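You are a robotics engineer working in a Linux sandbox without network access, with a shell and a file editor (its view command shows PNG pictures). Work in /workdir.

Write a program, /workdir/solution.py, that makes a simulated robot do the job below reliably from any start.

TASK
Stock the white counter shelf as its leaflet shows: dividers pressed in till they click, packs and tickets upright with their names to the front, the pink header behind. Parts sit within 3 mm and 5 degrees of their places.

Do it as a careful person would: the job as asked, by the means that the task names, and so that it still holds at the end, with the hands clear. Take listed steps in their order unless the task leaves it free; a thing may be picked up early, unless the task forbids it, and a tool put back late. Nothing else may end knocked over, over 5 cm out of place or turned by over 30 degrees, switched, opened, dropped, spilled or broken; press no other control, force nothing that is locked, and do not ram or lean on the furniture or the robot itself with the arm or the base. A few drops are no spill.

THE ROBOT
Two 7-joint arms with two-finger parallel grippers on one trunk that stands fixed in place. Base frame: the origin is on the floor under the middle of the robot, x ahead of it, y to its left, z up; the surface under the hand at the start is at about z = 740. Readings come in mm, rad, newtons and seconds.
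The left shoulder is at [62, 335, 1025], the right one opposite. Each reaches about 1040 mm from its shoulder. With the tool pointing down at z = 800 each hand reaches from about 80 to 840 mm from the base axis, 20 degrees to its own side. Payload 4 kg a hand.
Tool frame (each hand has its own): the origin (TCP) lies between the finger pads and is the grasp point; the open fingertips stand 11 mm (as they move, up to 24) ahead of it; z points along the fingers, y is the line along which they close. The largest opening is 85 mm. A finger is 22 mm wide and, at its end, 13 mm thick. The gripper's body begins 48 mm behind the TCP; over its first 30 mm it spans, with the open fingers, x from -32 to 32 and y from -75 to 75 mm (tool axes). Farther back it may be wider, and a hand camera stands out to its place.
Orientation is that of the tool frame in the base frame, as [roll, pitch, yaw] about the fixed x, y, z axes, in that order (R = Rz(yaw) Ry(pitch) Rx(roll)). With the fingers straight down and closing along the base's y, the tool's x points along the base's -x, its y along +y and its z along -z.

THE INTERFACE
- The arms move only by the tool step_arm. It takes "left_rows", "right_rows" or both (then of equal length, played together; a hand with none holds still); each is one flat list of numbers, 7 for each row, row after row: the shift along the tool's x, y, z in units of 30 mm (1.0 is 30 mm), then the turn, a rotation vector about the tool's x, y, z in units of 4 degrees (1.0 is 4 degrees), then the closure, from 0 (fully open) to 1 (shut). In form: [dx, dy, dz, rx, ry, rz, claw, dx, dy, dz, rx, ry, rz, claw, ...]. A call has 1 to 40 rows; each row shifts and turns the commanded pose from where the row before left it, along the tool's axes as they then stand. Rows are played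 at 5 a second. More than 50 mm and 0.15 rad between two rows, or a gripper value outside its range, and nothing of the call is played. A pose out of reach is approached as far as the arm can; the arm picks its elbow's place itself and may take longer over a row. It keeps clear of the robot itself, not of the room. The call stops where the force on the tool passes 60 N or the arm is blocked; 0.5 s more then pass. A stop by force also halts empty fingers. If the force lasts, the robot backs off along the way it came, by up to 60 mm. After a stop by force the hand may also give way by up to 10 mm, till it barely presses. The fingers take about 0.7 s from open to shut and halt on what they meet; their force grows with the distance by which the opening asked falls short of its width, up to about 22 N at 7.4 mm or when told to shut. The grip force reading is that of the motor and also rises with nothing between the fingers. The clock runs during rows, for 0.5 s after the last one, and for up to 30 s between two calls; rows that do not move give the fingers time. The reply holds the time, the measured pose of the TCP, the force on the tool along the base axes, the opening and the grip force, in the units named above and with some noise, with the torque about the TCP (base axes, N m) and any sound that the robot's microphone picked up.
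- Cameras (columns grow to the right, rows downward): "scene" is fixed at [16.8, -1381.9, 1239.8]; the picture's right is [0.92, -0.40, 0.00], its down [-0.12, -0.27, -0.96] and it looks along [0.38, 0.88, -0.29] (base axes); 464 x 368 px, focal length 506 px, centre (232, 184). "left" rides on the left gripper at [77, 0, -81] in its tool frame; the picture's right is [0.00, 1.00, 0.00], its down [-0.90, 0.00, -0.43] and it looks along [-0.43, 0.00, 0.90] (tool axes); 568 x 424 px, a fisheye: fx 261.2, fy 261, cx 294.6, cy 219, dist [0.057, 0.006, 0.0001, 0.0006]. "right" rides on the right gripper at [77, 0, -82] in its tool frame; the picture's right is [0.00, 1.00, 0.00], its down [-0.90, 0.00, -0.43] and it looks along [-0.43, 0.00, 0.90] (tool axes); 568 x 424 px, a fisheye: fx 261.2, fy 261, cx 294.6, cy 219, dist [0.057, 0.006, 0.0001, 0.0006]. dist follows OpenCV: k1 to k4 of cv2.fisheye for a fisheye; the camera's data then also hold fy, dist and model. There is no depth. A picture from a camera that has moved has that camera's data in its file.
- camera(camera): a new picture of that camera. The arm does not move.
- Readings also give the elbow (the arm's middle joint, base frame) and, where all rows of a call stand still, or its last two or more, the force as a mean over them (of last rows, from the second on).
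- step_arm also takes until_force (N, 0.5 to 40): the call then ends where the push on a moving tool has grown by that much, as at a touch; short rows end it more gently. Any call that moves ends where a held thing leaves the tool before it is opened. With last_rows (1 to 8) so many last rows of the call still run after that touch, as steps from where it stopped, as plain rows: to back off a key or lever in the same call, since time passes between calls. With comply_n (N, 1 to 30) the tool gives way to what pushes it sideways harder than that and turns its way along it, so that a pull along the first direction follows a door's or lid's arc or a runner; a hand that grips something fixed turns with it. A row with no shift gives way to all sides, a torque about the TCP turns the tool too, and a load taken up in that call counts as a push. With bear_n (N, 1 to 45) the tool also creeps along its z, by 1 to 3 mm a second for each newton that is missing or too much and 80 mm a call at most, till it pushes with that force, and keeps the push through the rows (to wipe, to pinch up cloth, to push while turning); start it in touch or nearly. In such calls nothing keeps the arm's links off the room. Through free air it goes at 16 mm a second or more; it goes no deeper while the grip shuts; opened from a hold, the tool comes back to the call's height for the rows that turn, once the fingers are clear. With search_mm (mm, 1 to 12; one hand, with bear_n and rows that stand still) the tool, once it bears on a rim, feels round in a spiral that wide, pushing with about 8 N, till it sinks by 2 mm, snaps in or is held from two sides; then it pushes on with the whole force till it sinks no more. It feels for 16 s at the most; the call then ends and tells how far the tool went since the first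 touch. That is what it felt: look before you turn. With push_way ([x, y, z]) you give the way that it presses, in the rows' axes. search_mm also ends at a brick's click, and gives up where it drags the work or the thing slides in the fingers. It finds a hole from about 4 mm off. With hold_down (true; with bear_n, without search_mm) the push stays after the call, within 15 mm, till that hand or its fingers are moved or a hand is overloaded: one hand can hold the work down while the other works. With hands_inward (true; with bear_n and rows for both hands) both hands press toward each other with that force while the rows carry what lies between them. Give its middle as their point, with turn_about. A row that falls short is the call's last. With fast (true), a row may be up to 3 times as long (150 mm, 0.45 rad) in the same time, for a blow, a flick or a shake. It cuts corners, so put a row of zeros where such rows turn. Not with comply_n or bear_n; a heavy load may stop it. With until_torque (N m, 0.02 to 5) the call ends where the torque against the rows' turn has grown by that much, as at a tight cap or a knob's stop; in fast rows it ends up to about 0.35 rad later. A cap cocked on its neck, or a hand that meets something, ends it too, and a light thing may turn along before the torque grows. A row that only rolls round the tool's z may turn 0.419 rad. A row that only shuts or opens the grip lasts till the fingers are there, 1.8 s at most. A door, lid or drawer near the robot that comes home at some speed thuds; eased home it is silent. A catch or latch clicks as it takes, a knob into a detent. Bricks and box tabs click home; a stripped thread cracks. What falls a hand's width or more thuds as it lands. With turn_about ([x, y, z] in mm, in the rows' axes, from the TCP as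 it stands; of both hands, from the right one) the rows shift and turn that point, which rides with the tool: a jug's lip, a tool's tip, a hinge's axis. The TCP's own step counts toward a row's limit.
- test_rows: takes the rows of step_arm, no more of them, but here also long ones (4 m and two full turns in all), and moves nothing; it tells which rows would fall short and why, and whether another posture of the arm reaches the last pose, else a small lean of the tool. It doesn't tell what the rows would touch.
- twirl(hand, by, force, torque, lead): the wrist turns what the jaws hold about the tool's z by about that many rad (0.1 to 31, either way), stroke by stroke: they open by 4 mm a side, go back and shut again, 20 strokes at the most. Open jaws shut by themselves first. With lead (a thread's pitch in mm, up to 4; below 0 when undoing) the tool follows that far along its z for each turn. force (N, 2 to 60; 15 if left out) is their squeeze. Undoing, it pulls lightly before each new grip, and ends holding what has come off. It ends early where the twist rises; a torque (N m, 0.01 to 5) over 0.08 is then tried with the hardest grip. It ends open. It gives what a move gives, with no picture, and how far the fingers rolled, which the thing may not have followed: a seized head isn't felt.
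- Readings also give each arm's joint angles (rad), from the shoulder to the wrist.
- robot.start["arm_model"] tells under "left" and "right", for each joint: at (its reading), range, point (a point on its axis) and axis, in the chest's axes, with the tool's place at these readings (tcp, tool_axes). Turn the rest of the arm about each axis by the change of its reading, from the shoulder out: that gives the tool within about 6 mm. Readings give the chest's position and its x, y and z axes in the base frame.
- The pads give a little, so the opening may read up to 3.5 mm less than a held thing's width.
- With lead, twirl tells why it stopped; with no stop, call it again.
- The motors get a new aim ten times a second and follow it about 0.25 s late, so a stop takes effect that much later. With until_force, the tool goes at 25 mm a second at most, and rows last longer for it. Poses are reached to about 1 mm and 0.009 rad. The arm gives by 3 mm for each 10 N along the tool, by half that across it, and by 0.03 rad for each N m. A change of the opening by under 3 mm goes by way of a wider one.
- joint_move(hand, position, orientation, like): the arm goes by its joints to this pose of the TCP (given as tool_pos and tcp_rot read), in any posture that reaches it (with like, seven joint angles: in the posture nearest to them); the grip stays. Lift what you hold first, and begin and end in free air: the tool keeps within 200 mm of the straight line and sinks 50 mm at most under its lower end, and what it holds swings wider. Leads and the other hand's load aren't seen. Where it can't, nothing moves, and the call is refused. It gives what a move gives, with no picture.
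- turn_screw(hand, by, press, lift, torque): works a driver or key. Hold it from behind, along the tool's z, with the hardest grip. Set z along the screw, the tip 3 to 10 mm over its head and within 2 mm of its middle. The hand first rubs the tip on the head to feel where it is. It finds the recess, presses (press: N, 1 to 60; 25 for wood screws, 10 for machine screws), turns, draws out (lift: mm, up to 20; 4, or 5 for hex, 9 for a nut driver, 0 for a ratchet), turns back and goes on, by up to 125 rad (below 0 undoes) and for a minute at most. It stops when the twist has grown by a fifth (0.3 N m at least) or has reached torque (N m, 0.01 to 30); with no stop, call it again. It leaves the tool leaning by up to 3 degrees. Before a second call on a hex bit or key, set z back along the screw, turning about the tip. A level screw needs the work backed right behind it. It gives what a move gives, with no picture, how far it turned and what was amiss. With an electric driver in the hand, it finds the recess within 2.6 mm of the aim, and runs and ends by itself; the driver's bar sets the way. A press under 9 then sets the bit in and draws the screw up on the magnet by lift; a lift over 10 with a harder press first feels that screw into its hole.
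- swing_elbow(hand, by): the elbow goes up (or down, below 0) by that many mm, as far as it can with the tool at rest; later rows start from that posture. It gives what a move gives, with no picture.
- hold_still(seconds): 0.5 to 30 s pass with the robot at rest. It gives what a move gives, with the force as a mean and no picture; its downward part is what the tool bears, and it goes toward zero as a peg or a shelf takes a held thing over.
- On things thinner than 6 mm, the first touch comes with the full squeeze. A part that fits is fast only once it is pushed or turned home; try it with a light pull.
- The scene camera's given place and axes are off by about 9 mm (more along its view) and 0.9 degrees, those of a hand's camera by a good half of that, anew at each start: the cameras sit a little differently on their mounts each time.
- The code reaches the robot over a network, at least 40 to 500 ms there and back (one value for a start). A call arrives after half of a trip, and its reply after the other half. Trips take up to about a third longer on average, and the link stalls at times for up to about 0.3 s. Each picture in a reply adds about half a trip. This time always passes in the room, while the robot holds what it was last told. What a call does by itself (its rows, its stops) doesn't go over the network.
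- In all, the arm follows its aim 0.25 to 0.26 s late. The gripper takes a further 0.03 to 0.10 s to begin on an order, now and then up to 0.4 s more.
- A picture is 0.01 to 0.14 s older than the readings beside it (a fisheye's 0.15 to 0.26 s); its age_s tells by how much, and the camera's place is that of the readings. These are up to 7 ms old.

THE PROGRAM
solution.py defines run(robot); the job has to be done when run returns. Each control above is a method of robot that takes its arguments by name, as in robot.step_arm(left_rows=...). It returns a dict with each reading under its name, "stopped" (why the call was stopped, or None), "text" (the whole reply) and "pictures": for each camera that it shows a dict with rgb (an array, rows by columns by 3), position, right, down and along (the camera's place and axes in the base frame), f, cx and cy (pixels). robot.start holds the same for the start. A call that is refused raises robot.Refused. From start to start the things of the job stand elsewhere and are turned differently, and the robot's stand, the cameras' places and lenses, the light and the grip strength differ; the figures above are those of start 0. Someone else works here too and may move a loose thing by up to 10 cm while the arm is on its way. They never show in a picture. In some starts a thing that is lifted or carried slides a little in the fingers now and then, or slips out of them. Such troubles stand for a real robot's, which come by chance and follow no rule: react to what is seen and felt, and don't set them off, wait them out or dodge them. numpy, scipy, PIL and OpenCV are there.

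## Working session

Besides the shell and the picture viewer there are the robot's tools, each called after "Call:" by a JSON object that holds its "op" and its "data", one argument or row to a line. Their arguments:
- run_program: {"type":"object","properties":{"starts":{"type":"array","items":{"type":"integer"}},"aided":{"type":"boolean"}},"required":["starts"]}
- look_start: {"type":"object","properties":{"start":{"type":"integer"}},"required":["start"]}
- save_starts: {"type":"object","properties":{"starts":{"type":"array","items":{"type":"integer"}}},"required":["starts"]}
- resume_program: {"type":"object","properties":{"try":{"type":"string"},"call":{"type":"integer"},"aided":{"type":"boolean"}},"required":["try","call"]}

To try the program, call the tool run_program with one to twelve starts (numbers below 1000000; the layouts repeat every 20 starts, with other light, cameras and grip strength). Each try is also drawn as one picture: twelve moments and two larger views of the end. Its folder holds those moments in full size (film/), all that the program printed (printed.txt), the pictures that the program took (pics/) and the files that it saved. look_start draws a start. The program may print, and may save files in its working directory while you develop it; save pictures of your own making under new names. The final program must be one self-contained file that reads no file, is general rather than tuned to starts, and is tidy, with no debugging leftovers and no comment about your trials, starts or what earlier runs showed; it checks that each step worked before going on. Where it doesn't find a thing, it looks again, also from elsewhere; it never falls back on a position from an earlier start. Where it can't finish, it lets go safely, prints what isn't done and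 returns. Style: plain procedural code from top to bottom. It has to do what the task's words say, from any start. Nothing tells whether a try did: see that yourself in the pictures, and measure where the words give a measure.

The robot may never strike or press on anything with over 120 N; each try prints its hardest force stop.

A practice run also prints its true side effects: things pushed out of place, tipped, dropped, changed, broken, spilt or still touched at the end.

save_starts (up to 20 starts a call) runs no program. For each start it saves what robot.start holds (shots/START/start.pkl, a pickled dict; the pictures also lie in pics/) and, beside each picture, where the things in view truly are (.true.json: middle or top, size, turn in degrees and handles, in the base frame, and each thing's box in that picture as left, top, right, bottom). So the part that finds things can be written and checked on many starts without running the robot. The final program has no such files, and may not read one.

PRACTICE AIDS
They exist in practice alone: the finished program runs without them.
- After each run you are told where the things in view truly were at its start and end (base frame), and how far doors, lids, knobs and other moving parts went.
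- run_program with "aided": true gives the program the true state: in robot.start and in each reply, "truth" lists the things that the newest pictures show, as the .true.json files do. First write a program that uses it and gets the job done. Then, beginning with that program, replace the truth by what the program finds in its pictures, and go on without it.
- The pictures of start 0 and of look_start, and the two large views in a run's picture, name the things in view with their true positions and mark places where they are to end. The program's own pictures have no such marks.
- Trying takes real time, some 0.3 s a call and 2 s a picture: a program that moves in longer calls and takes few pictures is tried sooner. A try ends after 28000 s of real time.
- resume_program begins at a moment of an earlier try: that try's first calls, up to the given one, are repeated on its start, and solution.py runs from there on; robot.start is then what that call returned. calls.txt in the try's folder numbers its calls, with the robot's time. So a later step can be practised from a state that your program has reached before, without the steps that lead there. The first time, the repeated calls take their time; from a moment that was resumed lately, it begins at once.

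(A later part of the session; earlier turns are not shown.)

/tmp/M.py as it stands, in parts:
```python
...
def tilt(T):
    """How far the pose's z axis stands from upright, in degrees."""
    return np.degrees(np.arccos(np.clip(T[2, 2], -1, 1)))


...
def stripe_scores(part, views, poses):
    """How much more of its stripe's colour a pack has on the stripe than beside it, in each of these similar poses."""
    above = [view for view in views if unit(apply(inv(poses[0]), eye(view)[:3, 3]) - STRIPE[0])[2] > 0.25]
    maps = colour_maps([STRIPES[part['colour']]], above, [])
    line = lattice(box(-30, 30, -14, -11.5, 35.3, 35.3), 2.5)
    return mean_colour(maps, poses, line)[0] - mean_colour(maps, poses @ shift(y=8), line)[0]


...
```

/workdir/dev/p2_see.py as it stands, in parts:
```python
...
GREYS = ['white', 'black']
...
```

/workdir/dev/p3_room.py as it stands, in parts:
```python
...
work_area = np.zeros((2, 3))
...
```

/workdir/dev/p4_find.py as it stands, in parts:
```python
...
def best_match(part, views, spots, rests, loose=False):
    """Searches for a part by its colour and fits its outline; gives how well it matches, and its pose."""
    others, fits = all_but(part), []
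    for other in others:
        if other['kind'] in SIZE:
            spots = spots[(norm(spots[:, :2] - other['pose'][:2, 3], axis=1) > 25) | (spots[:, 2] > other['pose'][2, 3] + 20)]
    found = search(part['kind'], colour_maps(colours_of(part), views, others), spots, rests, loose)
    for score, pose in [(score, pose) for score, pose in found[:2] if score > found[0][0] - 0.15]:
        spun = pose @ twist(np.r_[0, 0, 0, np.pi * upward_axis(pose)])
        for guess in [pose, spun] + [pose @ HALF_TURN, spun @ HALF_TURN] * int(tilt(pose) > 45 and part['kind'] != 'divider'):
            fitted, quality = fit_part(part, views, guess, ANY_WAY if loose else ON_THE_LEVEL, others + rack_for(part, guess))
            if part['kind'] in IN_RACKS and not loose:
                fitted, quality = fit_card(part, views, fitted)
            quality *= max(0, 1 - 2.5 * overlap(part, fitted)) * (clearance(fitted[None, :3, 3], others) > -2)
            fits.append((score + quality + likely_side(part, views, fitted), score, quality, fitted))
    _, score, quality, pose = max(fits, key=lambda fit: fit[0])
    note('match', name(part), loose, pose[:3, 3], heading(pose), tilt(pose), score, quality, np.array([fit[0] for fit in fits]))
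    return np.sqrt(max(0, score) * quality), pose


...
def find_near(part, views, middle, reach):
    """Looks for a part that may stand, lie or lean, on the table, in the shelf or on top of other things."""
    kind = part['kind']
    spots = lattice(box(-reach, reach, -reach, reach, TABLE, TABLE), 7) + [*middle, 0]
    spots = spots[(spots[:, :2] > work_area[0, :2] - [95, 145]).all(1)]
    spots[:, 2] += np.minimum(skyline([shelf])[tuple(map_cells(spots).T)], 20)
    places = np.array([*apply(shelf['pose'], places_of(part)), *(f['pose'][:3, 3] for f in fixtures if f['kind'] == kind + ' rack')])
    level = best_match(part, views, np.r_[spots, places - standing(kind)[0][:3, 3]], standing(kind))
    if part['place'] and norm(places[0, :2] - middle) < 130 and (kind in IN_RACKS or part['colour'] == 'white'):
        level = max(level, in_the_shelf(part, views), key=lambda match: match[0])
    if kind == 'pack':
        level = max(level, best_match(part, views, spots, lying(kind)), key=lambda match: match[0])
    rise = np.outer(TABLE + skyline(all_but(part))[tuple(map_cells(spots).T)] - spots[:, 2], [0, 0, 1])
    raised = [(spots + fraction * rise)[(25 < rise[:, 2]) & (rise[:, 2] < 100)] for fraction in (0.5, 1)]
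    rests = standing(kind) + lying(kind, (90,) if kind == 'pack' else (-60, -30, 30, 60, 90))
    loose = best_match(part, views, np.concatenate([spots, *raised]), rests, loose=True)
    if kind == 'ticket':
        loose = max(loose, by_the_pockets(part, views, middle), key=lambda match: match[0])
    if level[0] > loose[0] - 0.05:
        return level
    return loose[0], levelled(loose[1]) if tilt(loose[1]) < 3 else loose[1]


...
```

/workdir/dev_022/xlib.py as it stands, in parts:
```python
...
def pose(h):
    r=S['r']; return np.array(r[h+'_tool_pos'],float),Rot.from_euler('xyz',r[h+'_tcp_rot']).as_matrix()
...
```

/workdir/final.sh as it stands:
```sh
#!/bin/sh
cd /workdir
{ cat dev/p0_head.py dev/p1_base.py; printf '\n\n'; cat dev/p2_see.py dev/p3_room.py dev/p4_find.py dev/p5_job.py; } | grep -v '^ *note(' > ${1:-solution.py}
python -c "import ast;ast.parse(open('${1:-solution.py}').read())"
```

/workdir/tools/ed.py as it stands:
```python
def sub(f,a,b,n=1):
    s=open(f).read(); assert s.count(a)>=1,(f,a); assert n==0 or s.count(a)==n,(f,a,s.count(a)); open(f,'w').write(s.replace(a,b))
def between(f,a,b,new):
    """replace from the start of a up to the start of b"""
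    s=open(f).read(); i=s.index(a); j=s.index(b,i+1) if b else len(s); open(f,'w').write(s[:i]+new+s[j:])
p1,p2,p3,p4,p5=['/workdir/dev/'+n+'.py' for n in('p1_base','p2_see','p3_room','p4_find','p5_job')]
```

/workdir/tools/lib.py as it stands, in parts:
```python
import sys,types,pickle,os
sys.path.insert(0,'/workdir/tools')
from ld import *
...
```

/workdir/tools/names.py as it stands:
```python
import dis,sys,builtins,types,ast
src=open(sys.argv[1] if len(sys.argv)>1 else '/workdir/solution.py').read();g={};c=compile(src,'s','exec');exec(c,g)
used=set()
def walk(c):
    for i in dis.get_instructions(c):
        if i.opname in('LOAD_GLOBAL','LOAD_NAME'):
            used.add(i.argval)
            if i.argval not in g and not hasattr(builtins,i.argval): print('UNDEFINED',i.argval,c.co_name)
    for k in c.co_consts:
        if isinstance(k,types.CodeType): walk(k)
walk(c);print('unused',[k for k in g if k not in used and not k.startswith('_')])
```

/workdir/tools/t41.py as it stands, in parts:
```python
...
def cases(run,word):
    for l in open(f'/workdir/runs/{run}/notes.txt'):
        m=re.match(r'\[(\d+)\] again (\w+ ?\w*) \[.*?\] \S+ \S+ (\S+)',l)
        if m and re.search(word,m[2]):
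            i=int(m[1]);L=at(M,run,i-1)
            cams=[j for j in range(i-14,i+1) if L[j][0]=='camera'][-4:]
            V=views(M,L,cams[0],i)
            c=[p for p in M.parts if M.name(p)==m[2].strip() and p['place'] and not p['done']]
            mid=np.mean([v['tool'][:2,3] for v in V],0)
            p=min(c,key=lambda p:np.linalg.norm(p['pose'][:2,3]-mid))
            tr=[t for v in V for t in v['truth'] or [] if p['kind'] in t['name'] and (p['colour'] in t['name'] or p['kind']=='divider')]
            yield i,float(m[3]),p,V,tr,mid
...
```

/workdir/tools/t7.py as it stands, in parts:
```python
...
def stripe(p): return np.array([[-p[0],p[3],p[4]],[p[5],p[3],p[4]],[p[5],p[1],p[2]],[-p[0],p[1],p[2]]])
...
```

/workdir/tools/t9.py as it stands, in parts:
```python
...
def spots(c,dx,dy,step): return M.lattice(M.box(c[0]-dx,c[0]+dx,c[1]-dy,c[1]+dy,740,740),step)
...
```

```bash
cd /workdir/tools; cat > /tmp/e.py <<'EOF'
import sys; sys.path.insert(0,'/workdir/tools')
from ed import *
sub(p4,'''    """Searches for a part by its colour and fits its outline; gives how well it matches, and its pose."""
''','''    """Searches for a part by its colour and fits its outline; gives how well it matches, and its pose.

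    A grey patch of the room can pass for a white or a black pack, but it has no stripe."""
''')
sub(p4,'''    return np.sqrt(max(0, score) * quality), pose
''','''    match = np.sqrt(max(0, score) * quality)
    if part['kind'] == 'pack' and part['colour'] in GREYS and tilt(pose) < 10:
        match += 0.4 * (stripe_scores(part, views, pose[None])[0] - 0.6)
    return match, pose
''')
sub(p4,'''    spots = spots[(spots[:, :2] > work_area[0, :2] - [95, 145]).all(1)]
''','''    spots = np.unique(spots.clip(*work_area + [[-95, -145, 0], [200, 110, 0]]), axis=0)
''')
EOF
python /tmp/e.py; cat t41.py; cd ../runs; grep -H "again \(white\|black\) pack" 02[1-5]*/notes.txt | sed 's/\/notes.txt//' | cut -c1-150
```

```text
"""offline: find_near again for each recorded find_again (runs with faces in their states)"""
from lib import *
import re,time
M=module(ALL);N=[];M.note=lambda *a:N.append(a)
def cases(run,word):
    for l in open(f'/workdir/runs/{run}/notes.txt'):
        m=re.match(r'\[(\d+)\] again (\w+ ?\w*) \[.*?\] \S+ \S+ (\S+)',l)
        if m and re.search(word,m[2]):
            i=int(m[1]);L=at(M,run,i-1)
            cams=[j for j in range(i-14,i+1) if L[j][0]=='camera'][-4:]
            V=views(M,L,cams[0],i)
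            c=[p for p in M.parts if M.name(p)==m[2].strip() and p['place'] and not p['done']]
            mid=np.mean([v['tool'][:2,3] for v in V],0)
            p=min(c,key=lambda p:np.linalg.norm(p['pose'][:2,3]-mid))
            tr=[t for v in V for t in v['truth'] or [] if p['kind'] in t['name'] and (p['colour'] in t['name'] or p['kind']=='divider')]
            yield i,float(m[3]),p,V,tr,mid
if __name__=='__main__':
  for run in sys.argv[2:]:
    for i,m0,p,V,tr,mid in cases(run,sys.argv[1]):
        p['lost']=True;N.clear();t0=time.time()
        match,pose=M.find_near(p,V,mid,130)
        t=min(tr,key=lambda t:np.linalg.norm(t['centre']-pose[:3,3])) if tr else None
        flips=[pose,pose@M.HALF_TURN,pose@M.turn('x',180),pose@M.turn('y',180)]
        pm=[round(float(M.print_match(p,f,V,unseen=-1)),2) for f in flips] if 'face' in p else None
        xa=np.degrees(np.arctan2(pose[1,0],pose[0,0]))
        print(run[4:],i,M.name(p),'%.2f (%.2f)'%(match,m0),t and (pose[:3,3]-t['centre']).round(1),t and round((xa-t['yaw']+180)%360-180),round(M.tilt(pose)),t and t['tilt'],pm,'%.0fs'%(time.time()-t0),flush=True)
021_start0:[260] again black pack [386.86, -299.84, 775.75] -92.9 0.0 0.58 T[1.2, 0.2, 0.2] y-0 t0
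021_start0:[269] again black pack [386.78, -299.86, 775.75] -92.78 0.0 0.57 T[1.1, 0.3, 0.2] y-0 t0
021_start0:[532] again black pack [444.57, 245.65, 775.75] 70.68 0.0 0.64 T[-0.5, -0.6, 0.2] y0 t0
021_start1:[214] again white pack [394.97, 21.65, 775.75] -91.04 0.0 0.86 T[-1.4, 1.0, 0.2] y0 t0
021_start1:[464] again black pack [352.28, -126.74, 775.75] -142.95 0.0 0.56 T[-1.0, -0.2, 0.2] y-0 t0
021_start1:[473] again black pack [352.17, -126.98, 775.75] -142.9 0.0 0.57 T[-1.3, -0.3, 0.2] y-0 t0
021_start1:[523] again white pack [618.16, 266.34, 775.75] -114.09 0.0 0.86 T[0.9, 1.3, 0.2] y0 t0
021_start11:[641] again black pack [391.83, 16.97, 775.75] 87.28 0.0 0.67 T[-0.0, 0.8, 0.2] y-0 t0
021_start11:[711] again white pack [391.03, 41.87, 775.75] -84.49 0.0 0.85 T[0.8, -1.1, 0.2] y-1 t0
021_start3:[448] again white pack [678.46, 210.23, 775.75] -86.1 0.0 0.84 T[1.3, 1.5, 0.2] y0 t0
021_start3:[1003] again white pack [544.57, 0.15, 795.75] -82.75 0.0 0.73 T[-0.8, 0.5, 0.2] y-0 t0
021_start3:[1132] again white pack [544.98, 0.42, 795.75] -82.39 0.0 0.73 T[-0.6, 0.1, 0.2] y0 t0
022_start14:[182] again white pack [492.38, -244.18, 775.75] -109.48 0.0 0.87 T[-0.0, -0.4, 0.2] y0 t0
022_start14:[191] again white pack [492.33, -244.35, 775.75] -109.57 0.0 0.88 T[-0.2, -0.4, 0.2] y1 t0
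022_start14:[428] again black pack [487.25, 165.38, 762.0] -116.05 90.0 0.62 T[0.7, 0.0, 1.5] y-29 t90
022_start14:[477] again black pack [477.52, -49.51, 775.75] -91.54 0.0 0.64 T[-0.5, -0.5, 0.2] y-0 t0
022_start15:[200] again white pack [403.21, 34.46, 775.75] -96.26 0.0 0.89 T[-0.5, -0.3, 0.2] y0 t0
022_start15:[569] again white pack [420.18, 269.16, 775.75] -54.59 0.0 0.88 T[-0.6, -1.1, 0.2] y-0 t0
022_start15:[590] again white pack [408.01, 273.18, 775.75] -57.13 0.0 0.85 T[-1.0, 1.8, 0.2] y0 t0
022_start5:[218] again white pack [520.09, -378.48, 775.75] -125.0 0.0 0.83 T[-0.3, -0.3, 0.2] y-0 t0
022_start5:[466] again white pack [649.59, 317.86, 775.75] -98.46 0.0 0.85 T[-0.4, 1.4, 0.2] y0 t0
022_start8:[193] again white pack [462.02, 38.7, 775.75] -92.88 0.0 0.89 T[-0.3, 1.0, 0.2] y-0 t0
022_start8:[232] again black pack [517.86, -388.01, 775.75] -91.78 0.0 0.66 T[-0.0, 1.1, 0.2] y-0 t0
022_start8:[241] again black pack [517.95, -388.54, 775.75] -91.9 0.0 0.58 T[-0.6, 1.0, 0.2] y-0 t0
022_start8:[259] again black pack [437.96, -293.12, 775.75] -83.36 0.0 0.6 T[-0.0, 1.1, 0.2] y0 t0
022_start8:[518] again white pack [512.61, 237.27, 775.75] -125.3 0.0 0.85 T[-0.8, -0.1, 0.2] y0 t0
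024_start61:[333] again black pack [391.76, -80.45, 775.75] -89.7 0.0 0.64 T[0.6, -0.8, 0.2] y-0 t0
024_start61:[342] again black pack [391.8, -81.01, 775.75] -89.6 0.0 0.66 T[-0.0, -0.8, 0.2] y-0 t0
024_start63:[168] again white pack [471.19, -478.37, 775.75] -104.7 0.0 0.82 T[-0.3, -0.3, 0.2] y-0 t0
024_start68:[168] again black pack [667.13, -400.13, 775.75] -89.67 0.0 0.67 T[0.9, 0.9, 0.2] y-0 t0
025_start71:[232] again black pack [513.62, -474.78, 775.75] -165.98 0.0 0.66 T[1.6, -0.2, 0.2] y-0 t0
025_start71:[241] again black pack [513.17, -474.76, 775.75] -165.83 0.0 0.64 T[1.2, -0.1, 0.2] y-0 t0
025_start76:[275] again black pack [651.45, -342.19, 775.75] -93.72 0.0 0.59 T[-1.2, 0.5, 0.2] y-0 t0
025_start76:[284] again black pack [651.42, -342.12, 775.75] -93.75 0.0 0.62 T[-1.2, 0.5, 0.2] y-0 t0
025_start76:[417] again white pack [615.07, 641.47, 865.82] -24.34 95.96 0.35 T[-135.5, -353.5, -142.8] y-69 t0
025_start76:[426] again white pack [586.39, 690.0, 758.67] 12.54 91.98 0.32 T[356.6, -3.6, -264.2] y74 t0
025_start76:[435] again white pack [606.45, 245.63, 775.75] -93.07 0.0 0.66 T[-1.5, 1.5, 0.2] y0 t0
025_start76:[444] again white pack [606.7, 246.26, 775.75] -92.75 0.0 0.57 T[-0.8, 1.3, 0.2] y-0 t0
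025_start76:[460] again white pack [555.93, 248.99, 775.75] -95.61 0.0 0.86 T[-0.2, 2.1, 0.2] y-0 t0
025_start79:[411] again white pack [443.25, 58.68, 762.0] 42.17 90.0 0.93 T[0.8, 0.0, 0.3] y-0 t90
025_start79:[420] again white pack [443.08, 58.48, 762.0] 42.27 90.0 0.87 T[1.0, 0.0, 0.2] y-0 t90
025_start79:[452] again white pack [424.35, 78.54, 762.0] 12.41 90.0 0.89 T[0.7, 0.0, -0.3] y-0 t90
025_start79:[486] again white pack [424.06, 78.33, 762.0] 12.73 90.0 0.92 T[0.1, 0.0, -0.7] y-1 t90
025_start79:[529] again white pack [423.09, 63.41, 775.75] -0.1 0.0 0.88 T[-0.1, 0.6, 0.2] y0 t0
```

```bash
cd /workdir/tools; export OMP_NUM_THREADS=1; (python t41.py '(white|black) pack' 022_start14 022_start15 022_start5 022_start8 021_start3 > /tmp/a0 2>&1 & python t41.py '(white|black) pack' 024_start61 024_start63 024_start68 025_start71 025_start79 021_start0 021_start1 > /tmp/a1 2>&1; wait); cat /tmp/a0 /tmp/a1
```

```text
start14 182 white pack 0.98 (0.87) [ 0.4 -0.2 -0.2] 0 0 0 [0.96, 0.11, 0.27, 0.43] 7s
start14 191 white pack 0.99 (0.88) [ 0.3 -0.4 -0.2] -1 0 0 [0.96, 0.19, 0.22, 0.49] 7s
start14 428 black pack 0.63 (0.62) [ 0.2 -1.6  0. ] 0 90 90 [0.9, -1.0, -1.0, 0.46] 7s
start14 477 black pack 0.79 (0.64) [ 0.5 -0.5 -0.2] 0 0 0 [0.94, 0.25, 0.09, 0.37] 6s
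start15 200 white pack 0.97 (0.89) [ 0.2 -0.5 -0.2] 0 0 0 [0.91, 0.25, 0.25, 0.52] 6s
start15 569 white pack 0.97 (0.88) [ 1.2  0.2 -0.2] 0 0 0 [0.92, 0.31, 0.34, 0.54] 6s
start15 590 white pack 0.94 (0.85) [-1.  -1.8 -0.2] 0 0 0 [0.9, 0.27, 0.34, 0.46] 6s
start5 218 white pack 0.94 (0.83) [ 0.1 -0.5 -0.2] 0 0 0 [0.89, -1.0, -1.0, 0.54] 6s
start5 466 white pack 0.91 (0.85) [-1.4 -0.1 -0.2] 0 0 0 [0.77, 0.14, 0.26, 0.5] 5s
start8 193 white pack 0.95 (0.89) [-1.  -0.3 -0.2] 0 0 0 [0.32, 0.13, 0.25, 0.26] 7s
start8 232 black pack 0.78 (0.66) [-1.1 -0.  -0.2] 0 0 0 [-1.0, 0.05, 0.09, -1.0] 5s
start8 241 black pack 0.73 (0.58) [-1.1 -0.6 -0.2] 0 0 0 [0.85, 0.01, 0.18, 0.58] 6s
start8 259 black pack 0.74 (0.60) [-1.  -0.1 -0.2] 0 0 0 [0.68, 0.03, -0.0, 0.29] 5s
start8 518 white pack 0.88 (0.85) [-0.4 -0.7 -0.2] 0 0 0 [0.67, 0.31, 0.16, 0.14] 7s
start3 448 white pack 0.92 (0.84) [-1.5  1.2 -0.2] 0 0 0 None 6s
start3 1003 white pack 0.73 (0.73) [-0.4 -0.9 -0.2] 0 0 0 None 7s
start3 1132 white pack 0.73 (0.73) [-0.  -0.6 -0.2] 0 0 0 None 8s
start61 333 black pack 0.78 (0.64) [ 0.8  0.6 -0.2] 0 0 0 [0.92, 0.04, 0.22, 0.54] 7s
start61 342 black pack 0.79 (0.66) [ 0.8 -0.  -0.2] 0 0 0 [0.95, 0.03, 0.01, 0.48] 7s
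start63 168 white pack 0.85 (0.82) [ 0.2 -0.4 -0.2] 0 0 0 [0.9, -0.01, 0.2, 0.51] 6s
start68 168 black pack 0.79 (0.67) [-0.9  0.9 -0.2] 0 0 0 [0.98, -1.0, -1.0, 0.55] 6s
start71 232 black pack 0.77 (0.66) [ 1.6  0.2 -0.2] 0 0 0 [0.85, -1.0, -1.0, 0.54] 5s
start71 241 black pack 0.77 (0.64) [ 1.2  0.2 -0.2] 0 0 0 [0.88, 0.18, 0.16, 0.44] 6s
start79 411 white pack 0.93 (0.93) [-0.7 -0.3  0. ] 0 90 90 None 7s
start79 420 white pack 0.87 (0.87) [-0.9 -0.5  0. ] 0 90 90 None 5s
start79 452 white pack 0.89 (0.89) [-0.7 -0.5  0. ] 0 90 90 None 6s
start79 486 white pack 0.92 (0.92) [ 0.1 -0.7  0. ] 1 90 90 None 7s
start79 529 white pack 0.92 (0.88) [ 0.1 -0.6 -0.2] 0 0 0 None 7s
start0 260 black pack 0.71 (0.58) [-0.1  1.2 -0.2] 0 0 0 None 7s
start0 269 black pack 0.70 (0.57) [-0.2  1.2 -0.2] 0 0 0 None 6s
start0 532 black pack 0.78 (0.64) [-0.4  0.6 -0.2] 0 0 0 None 7s
start1 214 white pack 0.92 (0.86) [-1.  -1.3 -0.2] 0 0 0 None 7s
start1 464 black pack 0.70 (0.56) [-0.7 -0.7 -0.2] 0 0 0 None 6s
start1 473 black pack 0.72 (0.57) [-0.8 -1.  -0.2] 0 0 0 None 6s
start1 523 white pack 0.96 (0.86) [-0.8  1.3 -0.2] 0 0 0 None 5s
```

```bash
cd /workdir; cp -r dev dev_026; ./final.sh; python tools/names.py; wc solution.py; grep -n "note(\|truth" solution.py; awk 'length>140' solution.py | wc -l; df -h /workdir | tail -1; du -sh runs
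```

```text
unused ['run']
 1884 11994 90216 solution.py
2
/dev/vda        252G   10G   72G  13% /
7.3G	runs
```

Call:
{"op": "run_program", "data": {
  "starts": [90,91,92,93,94,95,96,97,98,99],
  "aided": false
}}

```text
start 90: the program ran to its end; ended at 1630 s after 609 calls; force stops 0; side effects: none; picture: runs/026_start90/film.png
truly, at the start (base frame, mm): counter shelf middle [494.0, -97.0, 785.0], turned -88.0 degrees; white travel pack middle [548.0, 295.0, 776.0], turned 4.0 degrees; white travel pack middle [452.0, -363.0, 776.0], turned -98.0 degrees; white lane ticket middle [287.0, 47.0, 766.0], turned -90.0 degrees; yellow travel pack middle [514.0, -494.0, 776.0], turned -123.0 degrees; yellow travel pack middle [454.0, 169.0, 776.0], turned -76.0 degrees; yellow lane ticket middle [287.0, 198.0, 766.0], turned -90.0 degrees; blue travel pack middle [372.0, -454.0, 776.0], turned -80.0 degrees; blue travel pack middle [557.0, 165.0, 776.0], turned -116.0 degrees; blue lane ticket middle [287.0, -27.0, 766.0], turned -90.0 degrees; black travel pack middle [384.0, 296.0, 776.0], turned 25.0 degrees; black travel pack middle [543.0, -369.0, 776.0], turned -33.0 degrees; black lane ticket middle [287.0, 123.0, 766.0], turned -90.0 degrees; pink header board middle [292.0, -425.0, 779.0], turned -90.0 degrees; lane divider middle [291.0, -133.0, 766.0], turned -90.0 degrees; lane divider middle [292.0, -212.0, 766.0], turned -86.0 degrees
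truly, at the end (base frame, mm): counter shelf middle [494.0, -97.0, 785.0], turned -88.0 degrees; white travel pack middle [461.0, 46.0, 796.0], turned -87.0 degrees; white travel pack middle [518.0, 49.0, 796.0], turned -87.0 degrees; white lane ticket middle [416.0, 45.0, 769.0], turned -88.0 degrees; yellow travel pack middle [467.0, -48.0, 796.0], turned -87.0 degrees; yellow travel pack middle [523.0, -47.0, 796.0], turned -88.0 degrees; yellow lane ticket middle [420.0, -51.0, 769.0], turned -88.0 degrees; blue travel pack middle [526.0, -143.0, 796.0], turned -88.0 degrees; blue travel pack middle [469.0, -146.0, 796.0], turned -87.0 degrees; blue lane ticket middle [424.0, -148.0, 769.0], turned -88.0 degrees; black travel pack middle [473.0, -242.0, 796.0], turned -88.0 degrees; black travel pack middle [531.0, -239.0, 796.0], turned -88.0 degrees; black lane ticket middle [428.0, -243.0, 769.0], turned -88.0 degrees; pink header board middle [564.0, -93.0, 846.0], turned -88.0 degrees; lane divider middle [500.0, -192.0, 777.0], turned -88.0 degrees; lane divider middle [496.0, -96.0, 777.0], turned -88.0 degrees
Trying again: the white pack is not where it was.
The shelf is stocked.

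start 91: the program ran to its end; ended at 1663 s after 573 calls; force stops 0; side effects: none; picture: runs/026_start91/film.png
truly, at the start (base frame, mm): counter shelf middle [506.0, -199.0, 785.0], turned -90.0 degrees; white travel pack middle [615.0, 172.0, 776.0], turned -58.0 degrees; white travel pack middle [386.0, -471.0, 776.0], turned -70.0 degrees; white lane ticket middle [287.0, -52.0, 766.0], turned -90.0 degrees; yellow travel pack middle [642.0, -522.0, 776.0], turned -133.0 degrees; yellow travel pack middle [377.0, 22.0, 776.0], turned -80.0 degrees; yellow lane ticket middle [287.0, 98.0, 766.0], turned -90.0 degrees; blue travel pack middle [499.0, -581.0, 776.0], turned -86.0 degrees; blue travel pack middle [509.0, 109.0, 776.0], turned 136.0 degrees; blue lane ticket middle [287.0, -127.0, 766.0], turned -90.0 degrees; black travel pack middle [406.0, 169.0, 776.0], turned 86.0 degrees; black travel pack middle [530.0, -483.0, 776.0], turned -166.0 degrees; black lane ticket middle [287.0, 23.0, 766.0], turned -90.0 degrees; pink header board middle [292.0, -525.0, 779.0], turned -90.0 degrees; lane divider middle [342.0, -206.0, 766.0], turned -76.0 degrees; lane divider middle [286.0, -287.0, 766.0], turned -70.0 degrees
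truly, at the end (base frame, mm): counter shelf middle [506.0, -199.0, 785.0], turned -90.0 degrees; white travel pack middle [479.0, -55.0, 796.0], turned -90.0 degrees; white travel pack middle [537.0, -56.0, 796.0], turned -90.0 degrees; white lane ticket middle [433.0, -55.0, 769.0], turned -90.0 degrees; yellow travel pack middle [478.0, -149.0, 796.0], turned -90.0 degrees; yellow travel pack middle [537.0, -150.0, 796.0], turned -90.0 degrees; yellow lane ticket middle [434.0, -151.0, 769.0], turned -90.0 degrees; blue travel pack middle [538.0, -245.0, 796.0], turned -90.0 degrees; blue travel pack middle [481.0, -245.0, 796.0], turned -89.0 degrees; blue lane ticket middle [434.0, -247.0, 769.0], turned -90.0 degrees; black travel pack middle [481.0, -341.0, 796.0], turned -89.0 degrees; black travel pack middle [538.0, -342.0, 796.0], turned -90.0 degrees; black lane ticket middle [435.0, -344.0, 769.0], turned -90.0 degrees; pink header board middle [577.0, -199.0, 846.0], turned -90.0 degrees; lane divider middle [509.0, -295.0, 777.0], turned -90.0 degrees; lane divider middle [508.0, -199.0, 777.0], turned -90.0 degrees
Trying again: the white pack is not where it was.
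The shelf is stocked.

start 92: the program ran to its end; ended at 1725 s after 553 calls; force stops 0; side effects: none; picture: runs/026_start92/film.png
truly, at the start (base frame, mm): counter shelf middle [595.0, -205.0, 785.0], turned -90.0 degrees; white travel pack middle [746.0, 161.0, 776.0], turned -63.0 degrees; white travel pack middle [482.0, -479.0, 776.0], turned -95.0 degrees; white lane ticket middle [387.0, -52.0, 766.0], turned -90.0 degrees; yellow travel pack middle [631.0, -625.0, 776.0], turned 108.0 degrees; yellow travel pack middle [523.0, 68.0, 776.0], turned -34.0 degrees; yellow lane ticket middle [387.0, 98.0, 766.0], turned -90.0 degrees; blue travel pack middle [539.0, -598.0, 776.0], turned -85.0 degrees; blue travel pack middle [666.0, 105.0, 776.0], turned -94.0 degrees; blue lane ticket middle [387.0, -127.0, 766.0], turned -90.0 degrees; black travel pack middle [541.0, 185.0, 776.0], turned 89.0 degrees; black travel pack middle [649.0, -474.0, 776.0], turned 153.0 degrees; black lane ticket middle [387.0, 23.0, 766.0], turned -90.0 degrees; pink header board middle [392.0, -525.0, 779.0], turned -90.0 degrees; lane divider middle [408.0, -254.0, 766.0], turned -79.0 degrees; lane divider middle [419.0, -313.0, 766.0], turned -96.0 degrees
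truly, at the end (base frame, mm): counter shelf middle [595.0, -205.0, 785.0], turned -90.0 degrees; white travel pack middle [569.0, -61.0, 796.0], turned -90.0 degrees; white travel pack middle [625.0, -61.0, 796.0], turned -90.0 degrees; white lane ticket middle [523.0, -61.0, 769.0], turned -90.0 degrees; yellow travel pack middle [567.0, -157.0, 796.0], turned -90.0 degrees; yellow travel pack middle [626.0, -158.0, 796.0], turned -90.0 degrees; yellow lane ticket middle [523.0, -157.0, 769.0], turned -90.0 degrees; blue travel pack middle [626.0, -251.0, 796.0], turned -90.0 degrees; blue travel pack middle [569.0, -252.0, 796.0], turned -90.0 degrees; blue lane ticket middle [523.0, -253.0, 769.0], turned -90.0 degrees; black travel pack middle [568.0, -349.0, 796.0], turned -90.0 degrees; black travel pack middle [626.0, -348.0, 796.0], turned -90.0 degrees; black lane ticket middle [523.0, -348.0, 769.0], turned -90.0 degrees; pink header board middle [665.0, -205.0, 846.0], turned -90.0 degrees; lane divider middle [597.0, -301.0, 777.0], turned -90.0 degrees; lane divider middle [597.0, -205.0, 777.0], turned -90.0 degrees
The shelf is stocked.

start 93: the program ran to its end; ended at 2589 s after 831 calls; force stops 0; side effects: st tray leaflet was pushed out of place; st plasters was pushed out of place; st buds was pushed out of place; st tray was pushed out of place; picture: runs/026_start93/film.png
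truly, at the start (base frame, mm): counter shelf middle [519.0, -164.0, 785.0], turned -93.0 degrees; white travel pack middle [487.0, 229.0, 776.0], turned 176.0 degrees; white travel pack middle [407.0, -430.0, 776.0], turned -37.0 degrees; white lane ticket middle [287.0, -2.0, 766.0], turned -90.0 degrees; yellow travel pack middle [549.0, -523.0, 776.0], turned 3.0 degrees; yellow travel pack middle [383.0, 137.0, 776.0], turned -92.0 degrees; yellow lane ticket middle [287.0, 148.0, 766.0], turned -90.0 degrees; blue travel pack middle [434.0, -541.0, 776.0], turned -111.0 degrees; blue travel pack middle [526.0, 127.0, 776.0], turned -66.0 degrees; blue lane ticket middle [287.0, -77.0, 766.0], turned -90.0 degrees; black travel pack middle [367.0, 251.0, 776.0], turned 72.0 degrees; black travel pack middle [502.0, -429.0, 776.0], turned -89.0 degrees; black lane ticket middle [287.0, 73.0, 766.0], turned -90.0 degrees; pink header board middle [292.0, -475.0, 779.0], turned -90.0 degrees; lane divider middle [293.0, -157.0, 766.0], turned -86.0 degrees; lane divider middle [339.0, -232.0, 766.0], turned -78.0 degrees
truly, at the end (base frame, mm): counter shelf middle [519.0, -164.0, 785.0], turned -93.0 degrees; white travel pack middle [499.0, -17.0, 796.0], turned -93.0 degrees; white travel pack middle [558.0, -21.0, 796.0], turned -93.0 degrees; white lane ticket middle [455.0, -15.0, 769.0], turned -93.0 degrees; yellow travel pack middle [494.0, -114.0, 796.0], turned -93.0 degrees; yellow travel pack middle [552.0, -118.0, 796.0], turned -93.0 degrees; yellow lane ticket middle [287.0, 148.0, 766.0], turned -90.0 degrees; blue travel pack middle [547.0, -214.0, 796.0], turned -94.0 degrees; blue travel pack middle [488.0, -211.0, 796.0], turned -94.0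 degrees; blue lane ticket middle [444.0, -207.0, 769.0], turned -93.0 degrees; black travel pack middle [483.0, -306.0, 796.0], turned -93.0 degrees; black travel pack middle [541.0, -309.0, 796.0], turned -93.0 degrees; black lane ticket middle [438.0, -303.0, 769.0], turned -94.0 degrees; pink header board middle [589.0, -167.0, 846.0], turned -93.0 degrees; lane divider middle [521.0, -164.0, 777.0], turned -93.0 degrees; lane divider middle [515.0, -260.0, 777.0], turned -93.0 degrees
Trying again: the yellow ticket is not where it was.
Trying again: the yellow ticket was not found.
Trying again: the fingers missed the yellow ticket.
Trying again: the yellow ticket was not found.
Trying again: the yellow ticket is not where it was.
Trying again: the yellow ticket is not where it was.
Trying again: the yellow ticket is not where it was.
Trying again: the yellow ticket was not found.
Trying again: the yellow ticket is not where it was.
Trying again: the yellow ticket is not where it was.
Trying again: the yellow ticket was not found.
Trying again: the yellow ticket was not found.
Not done: yellow ticket

start 94: the program ran to its end; ended at 1975 s after 652 calls; force stops 0; side effects: none; picture: runs/026_start94/film.png
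truly, at the start (base frame, mm): counter shelf middle [623.0, -103.0, 785.0], turned -90.0 degrees; white travel pack middle [760.0, 236.0, 776.0], turned -87.0 degrees; white travel pack middle [488.0, -345.0, 776.0], turned -107.0 degrees; white lane ticket middle [387.0, 48.0, 766.0], turned -90.0 degrees; yellow travel pack middle [712.0, -377.0, 776.0], turned 55.0 degrees; yellow travel pack middle [465.0, 132.0, 776.0], turned -77.0 degrees; yellow lane ticket middle [387.0, 198.0, 766.0], turned -90.0 degrees; blue travel pack middle [512.0, -477.0, 776.0], turned -8.0 degrees; blue travel pack middle [586.0, 195.0, 776.0], turned -124.0 degrees; blue lane ticket middle [387.0, -27.0, 766.0], turned -90.0 degrees; black travel pack middle [482.0, 297.0, 776.0], turned 87.0 degrees; black travel pack middle [620.0, -375.0, 776.0], turned 90.0 degrees; black lane ticket middle [387.0, 123.0, 766.0], turned -90.0 degrees; pink header board middle [392.0, -425.0, 779.0], turned -90.0 degrees; lane divider middle [420.0, -157.0, 766.0], turned -87.0 degrees; lane divider middle [450.0, -95.0, 766.0], turned -74.0 degrees
truly, at the end (base frame, mm): counter shelf middle [623.0, -103.0, 785.0], turned -90.0 degrees; white travel pack middle [596.0, 40.0, 796.0], turned -90.0 degrees; white travel pack middle [654.0, 41.0, 796.0], turned -90.0 degrees; white lane ticket middle [551.0, 41.0, 769.0], turned -90.0 degrees; yellow travel pack middle [596.0, -55.0, 796.0], turned -89.0 degrees; yellow travel pack middle [655.0, -55.0, 796.0], turned -90.0 degrees; yellow lane ticket middle [551.0, -55.0, 769.0], turned -90.0 degrees; blue travel pack middle [656.0, -150.0, 796.0], turned -90.0 degrees; blue travel pack middle [597.0, -150.0, 796.0], turned -90.0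 degrees; blue lane ticket middle [551.0, -151.0, 769.0], turned -90.0 degrees; black travel pack middle [598.0, -248.0, 796.0], turned -90.0 degrees; black travel pack middle [656.0, -247.0, 796.0], turned -90.0 degrees; black lane ticket middle [551.0, -247.0, 769.0], turned -90.0 degrees; pink header board middle [693.0, -102.0, 846.0], turned -90.0 degrees; lane divider middle [626.0, -199.0, 777.0], turned -90.0 degrees; lane divider middle [625.0, -103.0, 777.0], turned -90.0 degrees
Trying again: the part slipped out of the fingers.
Trying again: the fingers missed the yellow pack.
Trying again: the part slipped out of the fingers.
The shelf is stocked.

start 95: the program ran to its end; ended at 1499 s after 529 calls; force stops 0; side effects: none; picture: runs/026_start95/film.png
truly, at the start (base frame, mm): counter shelf middle [490.0, -112.0, 785.0], turned -97.0 degrees; white travel pack middle [455.0, 324.0, 776.0], turned -55.0 degrees; white travel pack middle [411.0, -380.0, 776.0], turned -111.0 degrees; white lane ticket middle [287.0, 48.0, 766.0], turned -90.0 degrees; yellow travel pack middle [644.0, -423.0, 776.0], turned 72.0 degrees; yellow travel pack middle [408.0, 180.0, 776.0], turned -121.0 degrees; yellow lane ticket middle [287.0, 198.0, 766.0], turned -90.0 degrees; blue travel pack middle [528.0, -480.0, 776.0], turned -80.0 degrees; blue travel pack middle [545.0, 170.0, 776.0], turned 83.0 degrees; blue lane ticket middle [287.0, -27.0, 766.0], turned -90.0 degrees; black travel pack middle [370.0, 288.0, 776.0], turned 82.0 degrees; black travel pack middle [507.0, -375.0, 776.0], turned -82.0 degrees; black lane ticket middle [287.0, 123.0, 766.0], turned -90.0 degrees; pink header board middle [292.0, -425.0, 779.0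], turned -90.0 degrees; lane divider middle [303.0, -110.0, 766.0], turned -96.0 degrees; lane divider middle [284.0, -173.0, 766.0], turned -95.0 degrees
truly, at the end (base frame, mm): counter shelf middle [490.0, -112.0, 785.0], turned -97.0 degrees; white travel pack middle [479.0, 33.0, 796.0], turned -97.0 degrees; white travel pack middle [538.0, 28.0, 796.0], turned -96.0 degrees; white lane ticket middle [435.0, 39.0, 769.0], turned -97.0 degrees; yellow travel pack middle [468.0, -63.0, 796.0], turned -97.0 degrees; yellow travel pack middle [526.0, -67.0, 796.0], turned -97.0 degrees; yellow lane ticket middle [423.0, -56.0, 769.0], turned -97.0 degrees; blue travel pack middle [515.0, -163.0, 796.0], turned -97.0 degrees; blue travel pack middle [456.0, -157.0, 796.0], turned -96.0 degrees; blue lane ticket middle [412.0, -151.0, 769.0], turned -97.0 degrees; black travel pack middle [445.0, -253.0, 796.0], turned -97.0 degrees; black travel pack middle [503.0, -258.0, 796.0], turned -97.0 degrees; black lane ticket middle [401.0, -246.0, 769.0], turned -97.0 degrees; pink header board middle [559.0, -120.0, 846.0], turned -97.0 degrees; lane divider middle [492.0, -112.0, 777.0], turned -97.0 degrees; lane divider middle [480.0, -207.0, 777.0], turned -97.0 degrees
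Trying again: the part slipped out of the fingers.
Trying again: the part slipped out of the fingers.
The shelf is stocked.

start 96: the program ran to its end; ended at 1941 s after 708 calls; force stops 0; side effects: none; picture: runs/026_start96/film.png
truly, at the start (base frame, mm): counter shelf middle [495.0, -55.0, 785.0], turned -90.0 degrees; white travel pack middle [608.0, 247.0, 776.0], turned -93.0 degrees; white travel pack middle [380.0, -311.0, 776.0], turned -85.0 degrees; white lane ticket middle [287.0, 98.0, 766.0], turned -90.0 degrees; yellow travel pack middle [561.0, -462.0, 776.0], turned 78.0 degrees; yellow travel pack middle [402.0, 225.0, 776.0], turned 117.0 degrees; yellow lane ticket middle [287.0, 248.0, 766.0], turned -90.0 degrees; blue travel pack middle [422.0, -426.0, 776.0], turned -92.0 degrees; blue travel pack middle [510.0, 250.0, 776.0], turned -82.0 degrees; blue lane ticket middle [287.0, 23.0, 766.0], turned -90.0 degrees; black travel pack middle [373.0, 356.0, 776.0], turned 69.0 degrees; black travel pack middle [652.0, -341.0, 776.0], turned -94.0 degrees; black lane ticket middle [287.0, 173.0, 766.0], turned -90.0 degrees; pink header board middle [292.0, -375.0, 779.0], turned -90.0 degrees; lane divider middle [317.0, -69.0, 766.0], turned -102.0 degrees; lane divider middle [292.0, -137.0, 766.0], turned -81.0 degrees
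truly, at the end (base frame, mm): counter shelf middle [495.0, -55.0, 785.0], turned -90.0 degrees; white travel pack middle [468.0, 89.0, 796.0], turned -90.0 degrees; white travel pack middle [526.0, 89.0, 796.0], turned -90.0 degrees; white lane ticket middle [423.0, 89.0, 769.0], turned -90.0 degrees; yellow travel pack middle [469.0, -6.0, 796.0], turned -90.0 degrees; yellow travel pack middle [527.0, -8.0, 796.0], turned -90.0 degrees; yellow lane ticket middle [422.0, -7.0, 769.0], turned -89.0 degrees; blue travel pack middle [526.0, -102.0, 796.0], turned -90.0 degrees; blue travel pack middle [469.0, -102.0, 796.0], turned -90.0 degrees; blue lane ticket middle [422.0, -103.0, 769.0], turned -90.0 degrees; black travel pack middle [470.0, -199.0, 796.0], turned -90.0 degrees; black travel pack middle [526.0, -198.0, 796.0], turned -90.0 degrees; black lane ticket middle [423.0, -199.0, 769.0], turned -89.0 degrees; pink header board middle [565.0, -55.0, 846.0], turned -90.0 degrees; lane divider middle [497.0, -55.0, 777.0], turned -90.0 degrees; lane divider middle [497.0, -151.0, 777.0], turned -90.0 degrees
Trying again: the blue pack is not where it was.
Trying again: the part slipped out of the fingers.
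Trying again: the part slipped out of the fingers.
Trying again: the black pack is not where it was.
Trying again: the part slipped out of the fingers.
The shelf is stocked.

start 97: the program ran to its end; ended at 1529 s after 546 calls; force stops 0; side effects: none; picture: runs/026_start97/film.png
truly, at the start (base frame, mm): counter shelf middle [567.0, -106.0, 785.0], turned -93.0 degrees; white travel pack middle [703.0, 263.0, 776.0], turned -110.0 degrees; white travel pack middle [437.0, -378.0, 776.0], turned -122.0 degrees; white lane ticket middle [337.0, 48.0, 766.0], turned -90.0 degrees; yellow travel pack middle [681.0, -480.0, 776.0], turned 80.0 degrees; yellow travel pack middle [427.0, 152.0, 776.0], turned -102.0 degrees; yellow lane ticket middle [337.0, 198.0, 766.0], turned -90.0 degrees; blue travel pack middle [518.0, -497.0, 776.0], turned -52.0 degrees; blue travel pack middle [584.0, 198.0, 776.0], turned -117.0 degrees; blue lane ticket middle [337.0, -27.0, 766.0], turned -90.0 degrees; black travel pack middle [438.0, 275.0, 776.0], turned 109.0 degrees; black travel pack middle [584.0, -363.0, 776.0], turned 6.0 degrees; black lane ticket middle [337.0, 123.0, 766.0], turned -90.0 degrees; pink header board middle [342.0, -425.0, 779.0], turned -90.0 degrees; lane divider middle [360.0, -108.0, 766.0], turned -105.0 degrees; lane divider middle [343.0, -188.0, 766.0], turned -99.0 degrees
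truly, at the end (base frame, mm): counter shelf middle [567.0, -106.0, 785.0], turned -93.0 degrees; white travel pack middle [548.0, 38.0, 796.0], turned -93.0 degrees; white travel pack middle [606.0, 35.0, 796.0], turned -93.0 degrees; white lane ticket middle [503.0, 41.0, 769.0], turned -93.0 degrees; yellow travel pack middle [543.0, -56.0, 796.0], turned -93.0 degrees; yellow travel pack middle [602.0, -60.0, 796.0], turned -93.0 degrees; yellow lane ticket middle [497.0, -55.0, 769.0], turned -93.0 degrees; blue travel pack middle [596.0, -155.0, 796.0], turned -93.0 degrees; blue travel pack middle [539.0, -153.0, 796.0], turned -93.0 degrees; blue lane ticket middle [492.0, -151.0, 769.0], turned -93.0 degrees; black travel pack middle [534.0, -250.0, 796.0], turned -93.0 degrees; black travel pack middle [592.0, -251.0, 796.0], turned -93.0 degrees; black lane ticket middle [488.0, -246.0, 769.0], turned -93.0 degrees; pink header board middle [638.0, -110.0, 846.0], turned -93.0 degrees; lane divider middle [565.0, -202.0, 777.0], turned -93.0 degrees; lane divider middle [569.0, -107.0, 777.0], turned -93.0 degrees
truly, parts that move: pink tray right inner wall turns from 90 (shut) to 0 (open) degrees: 0 at the start, 0 to 0 on the way, 0 at the end
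The shelf is stocked.

start 98: the program ran to its end; ended at 2039 s after 744 calls; force stops 0; side effects: none; picture: runs/026_start98/film.png
truly, at the start (base frame, mm): counter shelf middle [513.0, -107.0, 785.0], turned -90.0 degrees; white travel pack middle [503.0, 298.0, 776.0], turned -56.0 degrees; white travel pack middle [411.0, -387.0, 776.0], turned -87.0 degrees; white lane ticket middle [287.0, 48.0, 766.0], turned -90.0 degrees; yellow travel pack middle [585.0, -503.0, 776.0], turned -161.0 degrees; yellow travel pack middle [384.0, 151.0, 776.0], turned 141.0 degrees; yellow lane ticket middle [287.0, 198.0, 766.0], turned -90.0 degrees; blue travel pack middle [479.0, -500.0, 776.0], turned -89.0 degrees; blue travel pack middle [503.0, 158.0, 776.0], turned -101.0 degrees; blue lane ticket middle [287.0, -27.0, 766.0], turned -90.0 degrees; black travel pack middle [361.0, 273.0, 776.0], turned 83.0 degrees; black travel pack middle [603.0, -399.0, 776.0], turned -71.0 degrees; black lane ticket middle [287.0, 123.0, 766.0], turned -90.0 degrees; pink header board middle [292.0, -425.0, 779.0], turned -90.0 degrees; lane divider middle [311.0, -131.0, 766.0], turned -52.0 degrees; lane divider middle [286.0, -207.0, 766.0], turned -94.0 degrees
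truly, at the end (base frame, mm): counter shelf middle [513.0, -107.0, 785.0], turned -90.0 degrees; white travel pack middle [484.0, 37.0, 796.0], turned -89.0 degrees; white travel pack middle [544.0, 37.0, 796.0], turned -89.0 degrees; white lane ticket middle [440.0, 36.0, 769.0], turned -90.0 degrees; yellow travel pack middle [487.0, -59.0, 796.0], turned -90.0 degrees; yellow travel pack middle [545.0, -58.0, 796.0], turned -89.0 degrees; yellow lane ticket middle [440.0, -59.0, 769.0], turned -89.0 degrees; blue travel pack middle [546.0, -154.0, 796.0], turned -90.0 degrees; blue travel pack middle [487.0, -156.0, 796.0], turned -89.0 degrees; blue lane ticket middle [441.0, -156.0, 769.0], turned -90.0 degrees; black travel pack middle [488.0, -252.0, 796.0], turned -90.0 degrees; black travel pack middle [547.0, -250.0, 796.0], turned -89.0 degrees; black lane ticket middle [442.0, -251.0, 769.0], turned -90.0 degrees; pink header board middle [584.0, -106.0, 846.0], turned -90.0 degrees; lane divider middle [516.0, -203.0, 777.0], turned -89.0 degrees; lane divider middle [514.0, -11.0, 777.0], turned -90.0 degrees
Trying again: the divider did not go in.
Trying again: the divider does not stand where it should.
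Trying again: the divider does not stand where it should.
Trying again: the divider does not stand where it should.
Trying again: the white pack is not where it was.
Trying again: the part slipped out of the fingers.
The shelf is stocked.

start 99: the program ran to its end; ended at 3221 s after 1094 calls; force stops 0; side effects: none; picture: runs/026_start99/film.png
truly, at the start (base frame, mm): counter shelf middle [483.0, -199.0, 785.0], turned -86.0 degrees; white travel pack middle [644.0, 148.0, 776.0], turned 57.0 degrees; white travel pack middle [374.0, -466.0, 776.0], turned -78.0 degrees; white lane ticket middle [287.0, -52.0, 766.0], turned -90.0 degrees; yellow travel pack middle [516.0, -599.0, 776.0], turned 78.0 degrees; yellow travel pack middle [428.0, 84.0, 776.0], turned -100.0 degrees; yellow lane ticket middle [287.0, 98.0, 766.0], turned -90.0 degrees; blue travel pack middle [423.0, -603.0, 776.0], turned -61.0 degrees; blue travel pack middle [551.0, 72.0, 776.0], turned -88.0 degrees; blue lane ticket middle [287.0, -127.0, 766.0], turned -90.0 degrees; black travel pack middle [428.0, 227.0, 776.0], turned 165.0 degrees; black travel pack middle [519.0, -472.0, 776.0], turned -99.0 degrees; black lane ticket middle [287.0, 23.0, 766.0], turned -90.0 degrees; pink header board middle [292.0, -525.0, 779.0], turned -90.0 degrees; lane divider middle [303.0, -260.0, 766.0], turned -88.0 degrees; lane divider middle [306.0, -316.0, 766.0], turned -91.0 degrees
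truly, at the end (base frame, mm): counter shelf middle [483.0, -199.0, 785.0], turned -86.0 degrees; white travel pack middle [483.0, 75.0, 776.0], turned -85.0 degrees; white travel pack middle [341.0, -86.0, 762.0], turned -90.0 degrees; white lane ticket middle [399.0, -61.0, 769.0], turned -86.0 degrees; yellow travel pack middle [452.0, -153.0, 796.0], turned -86.0 degrees; yellow travel pack middle [510.0, -150.0, 796.0], turned -86.0 degrees; yellow lane ticket middle [407.0, -156.0, 769.0], turned -85.0 degrees; blue travel pack middle [518.0, -243.0, 796.0], turned -86.0 degrees; blue travel pack middle [460.0, -250.0, 796.0], turned -86.0 degrees; blue lane ticket middle [414.0, -252.0, 769.0], turned -85.0 degrees; black travel pack middle [468.0, -345.0, 796.0], turned -86.0 degrees; black travel pack middle [525.0, -340.0, 796.0], turned -85.0 degrees; black lane ticket middle [422.0, -348.0, 769.0], turned -86.0 degrees; pink header board middle [553.0, -193.0, 846.0], turned -86.0 degrees; lane divider middle [492.0, -294.0, 777.0], turned -86.0 degrees; lane divider middle [485.0, -199.0, 777.0], turned -86.0 degrees
Trying again: the part slipped out of the fingers.
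Trying again: the fingers met something at the white pack.
Trying again: the fingers missed the white pack.
Trying again: the fingers missed the white pack.
Trying again: the part slipped out of the fingers.
Trying again: the white pack does not stand where it should.
Trying again: the white pack does not stand where it should.
Trying again: the white pack does not stand where it should.
Trying again: the white pack does not stand where it should.
Trying again: the part slipped out of the fingers.
Trying again: the fingers met something at the white pack.
solution.py:1482: RuntimeWarning: overflow encountered in multiply
  gaps = MAP_CELL * (cv2.distanceTransform(1 - solid, cv2.DIST_L2, 3) - cv2.distanceTransform(solid, cv2.DIST_L2, 3))
Trying again: the fingers met something at the white pack.
Trying again: the fingers missed the white pack.
Trying again: the fingers missed the white pack.
Trying again: the right hand fell short.
Trying again: the right hand fell short.
Trying again: the white pack does not stand where it should.
Trying again: the white pack does not stand where it should.
Trying again: the fingers met something at the white pack.
Trying again: the fingers met something at the white pack.
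Trying again: the white pack is not where it was.
Trying again: the white pack is not where it was.
Trying again: the right hand fell short.
Trying again: the white pack does not stand where it should.
Trying again: the white pack does not stand where it should.
Trying again: the part slipped out of the fingers.
Trying again: the white ticket is not seen in its place.
Not done: white pack, white pack
```

```bash
cd /workdir/runs/026_start93; ls; ls pics | wc -l; ls pics | head -8; head -5 calls.txt; cat pics/$(ls pics | grep json | sed -n 5p)
```

```text
calls.txt
film
film.png
pics
printed.txt
solution.py
494
000_left.json
000_left.png
000_right.json
000_right.png
000_scene.json
000_scene.png
006_right.json
006_right.png
1 1.8 s joint_move
2 3.2 s step_arm
3 18.7 s joint_move
4 20.1 s step_arm
5 20.3 s camera
{"position": [378.4, 225.2, 1100.9], "right": [-0.3415, 0.9399, 0.0013], "down": [0.8511, 0.3086, 0.4249], "along": [0.399, 0.1461, -0.9053], "f": 261.2, "cx": 294.6, "cy": 219.0, "fy": 261.0, "dist": [0.057, 0.006, 0.0001, 0.0006], "model": "fisheye", "age_s": 0.238}
```

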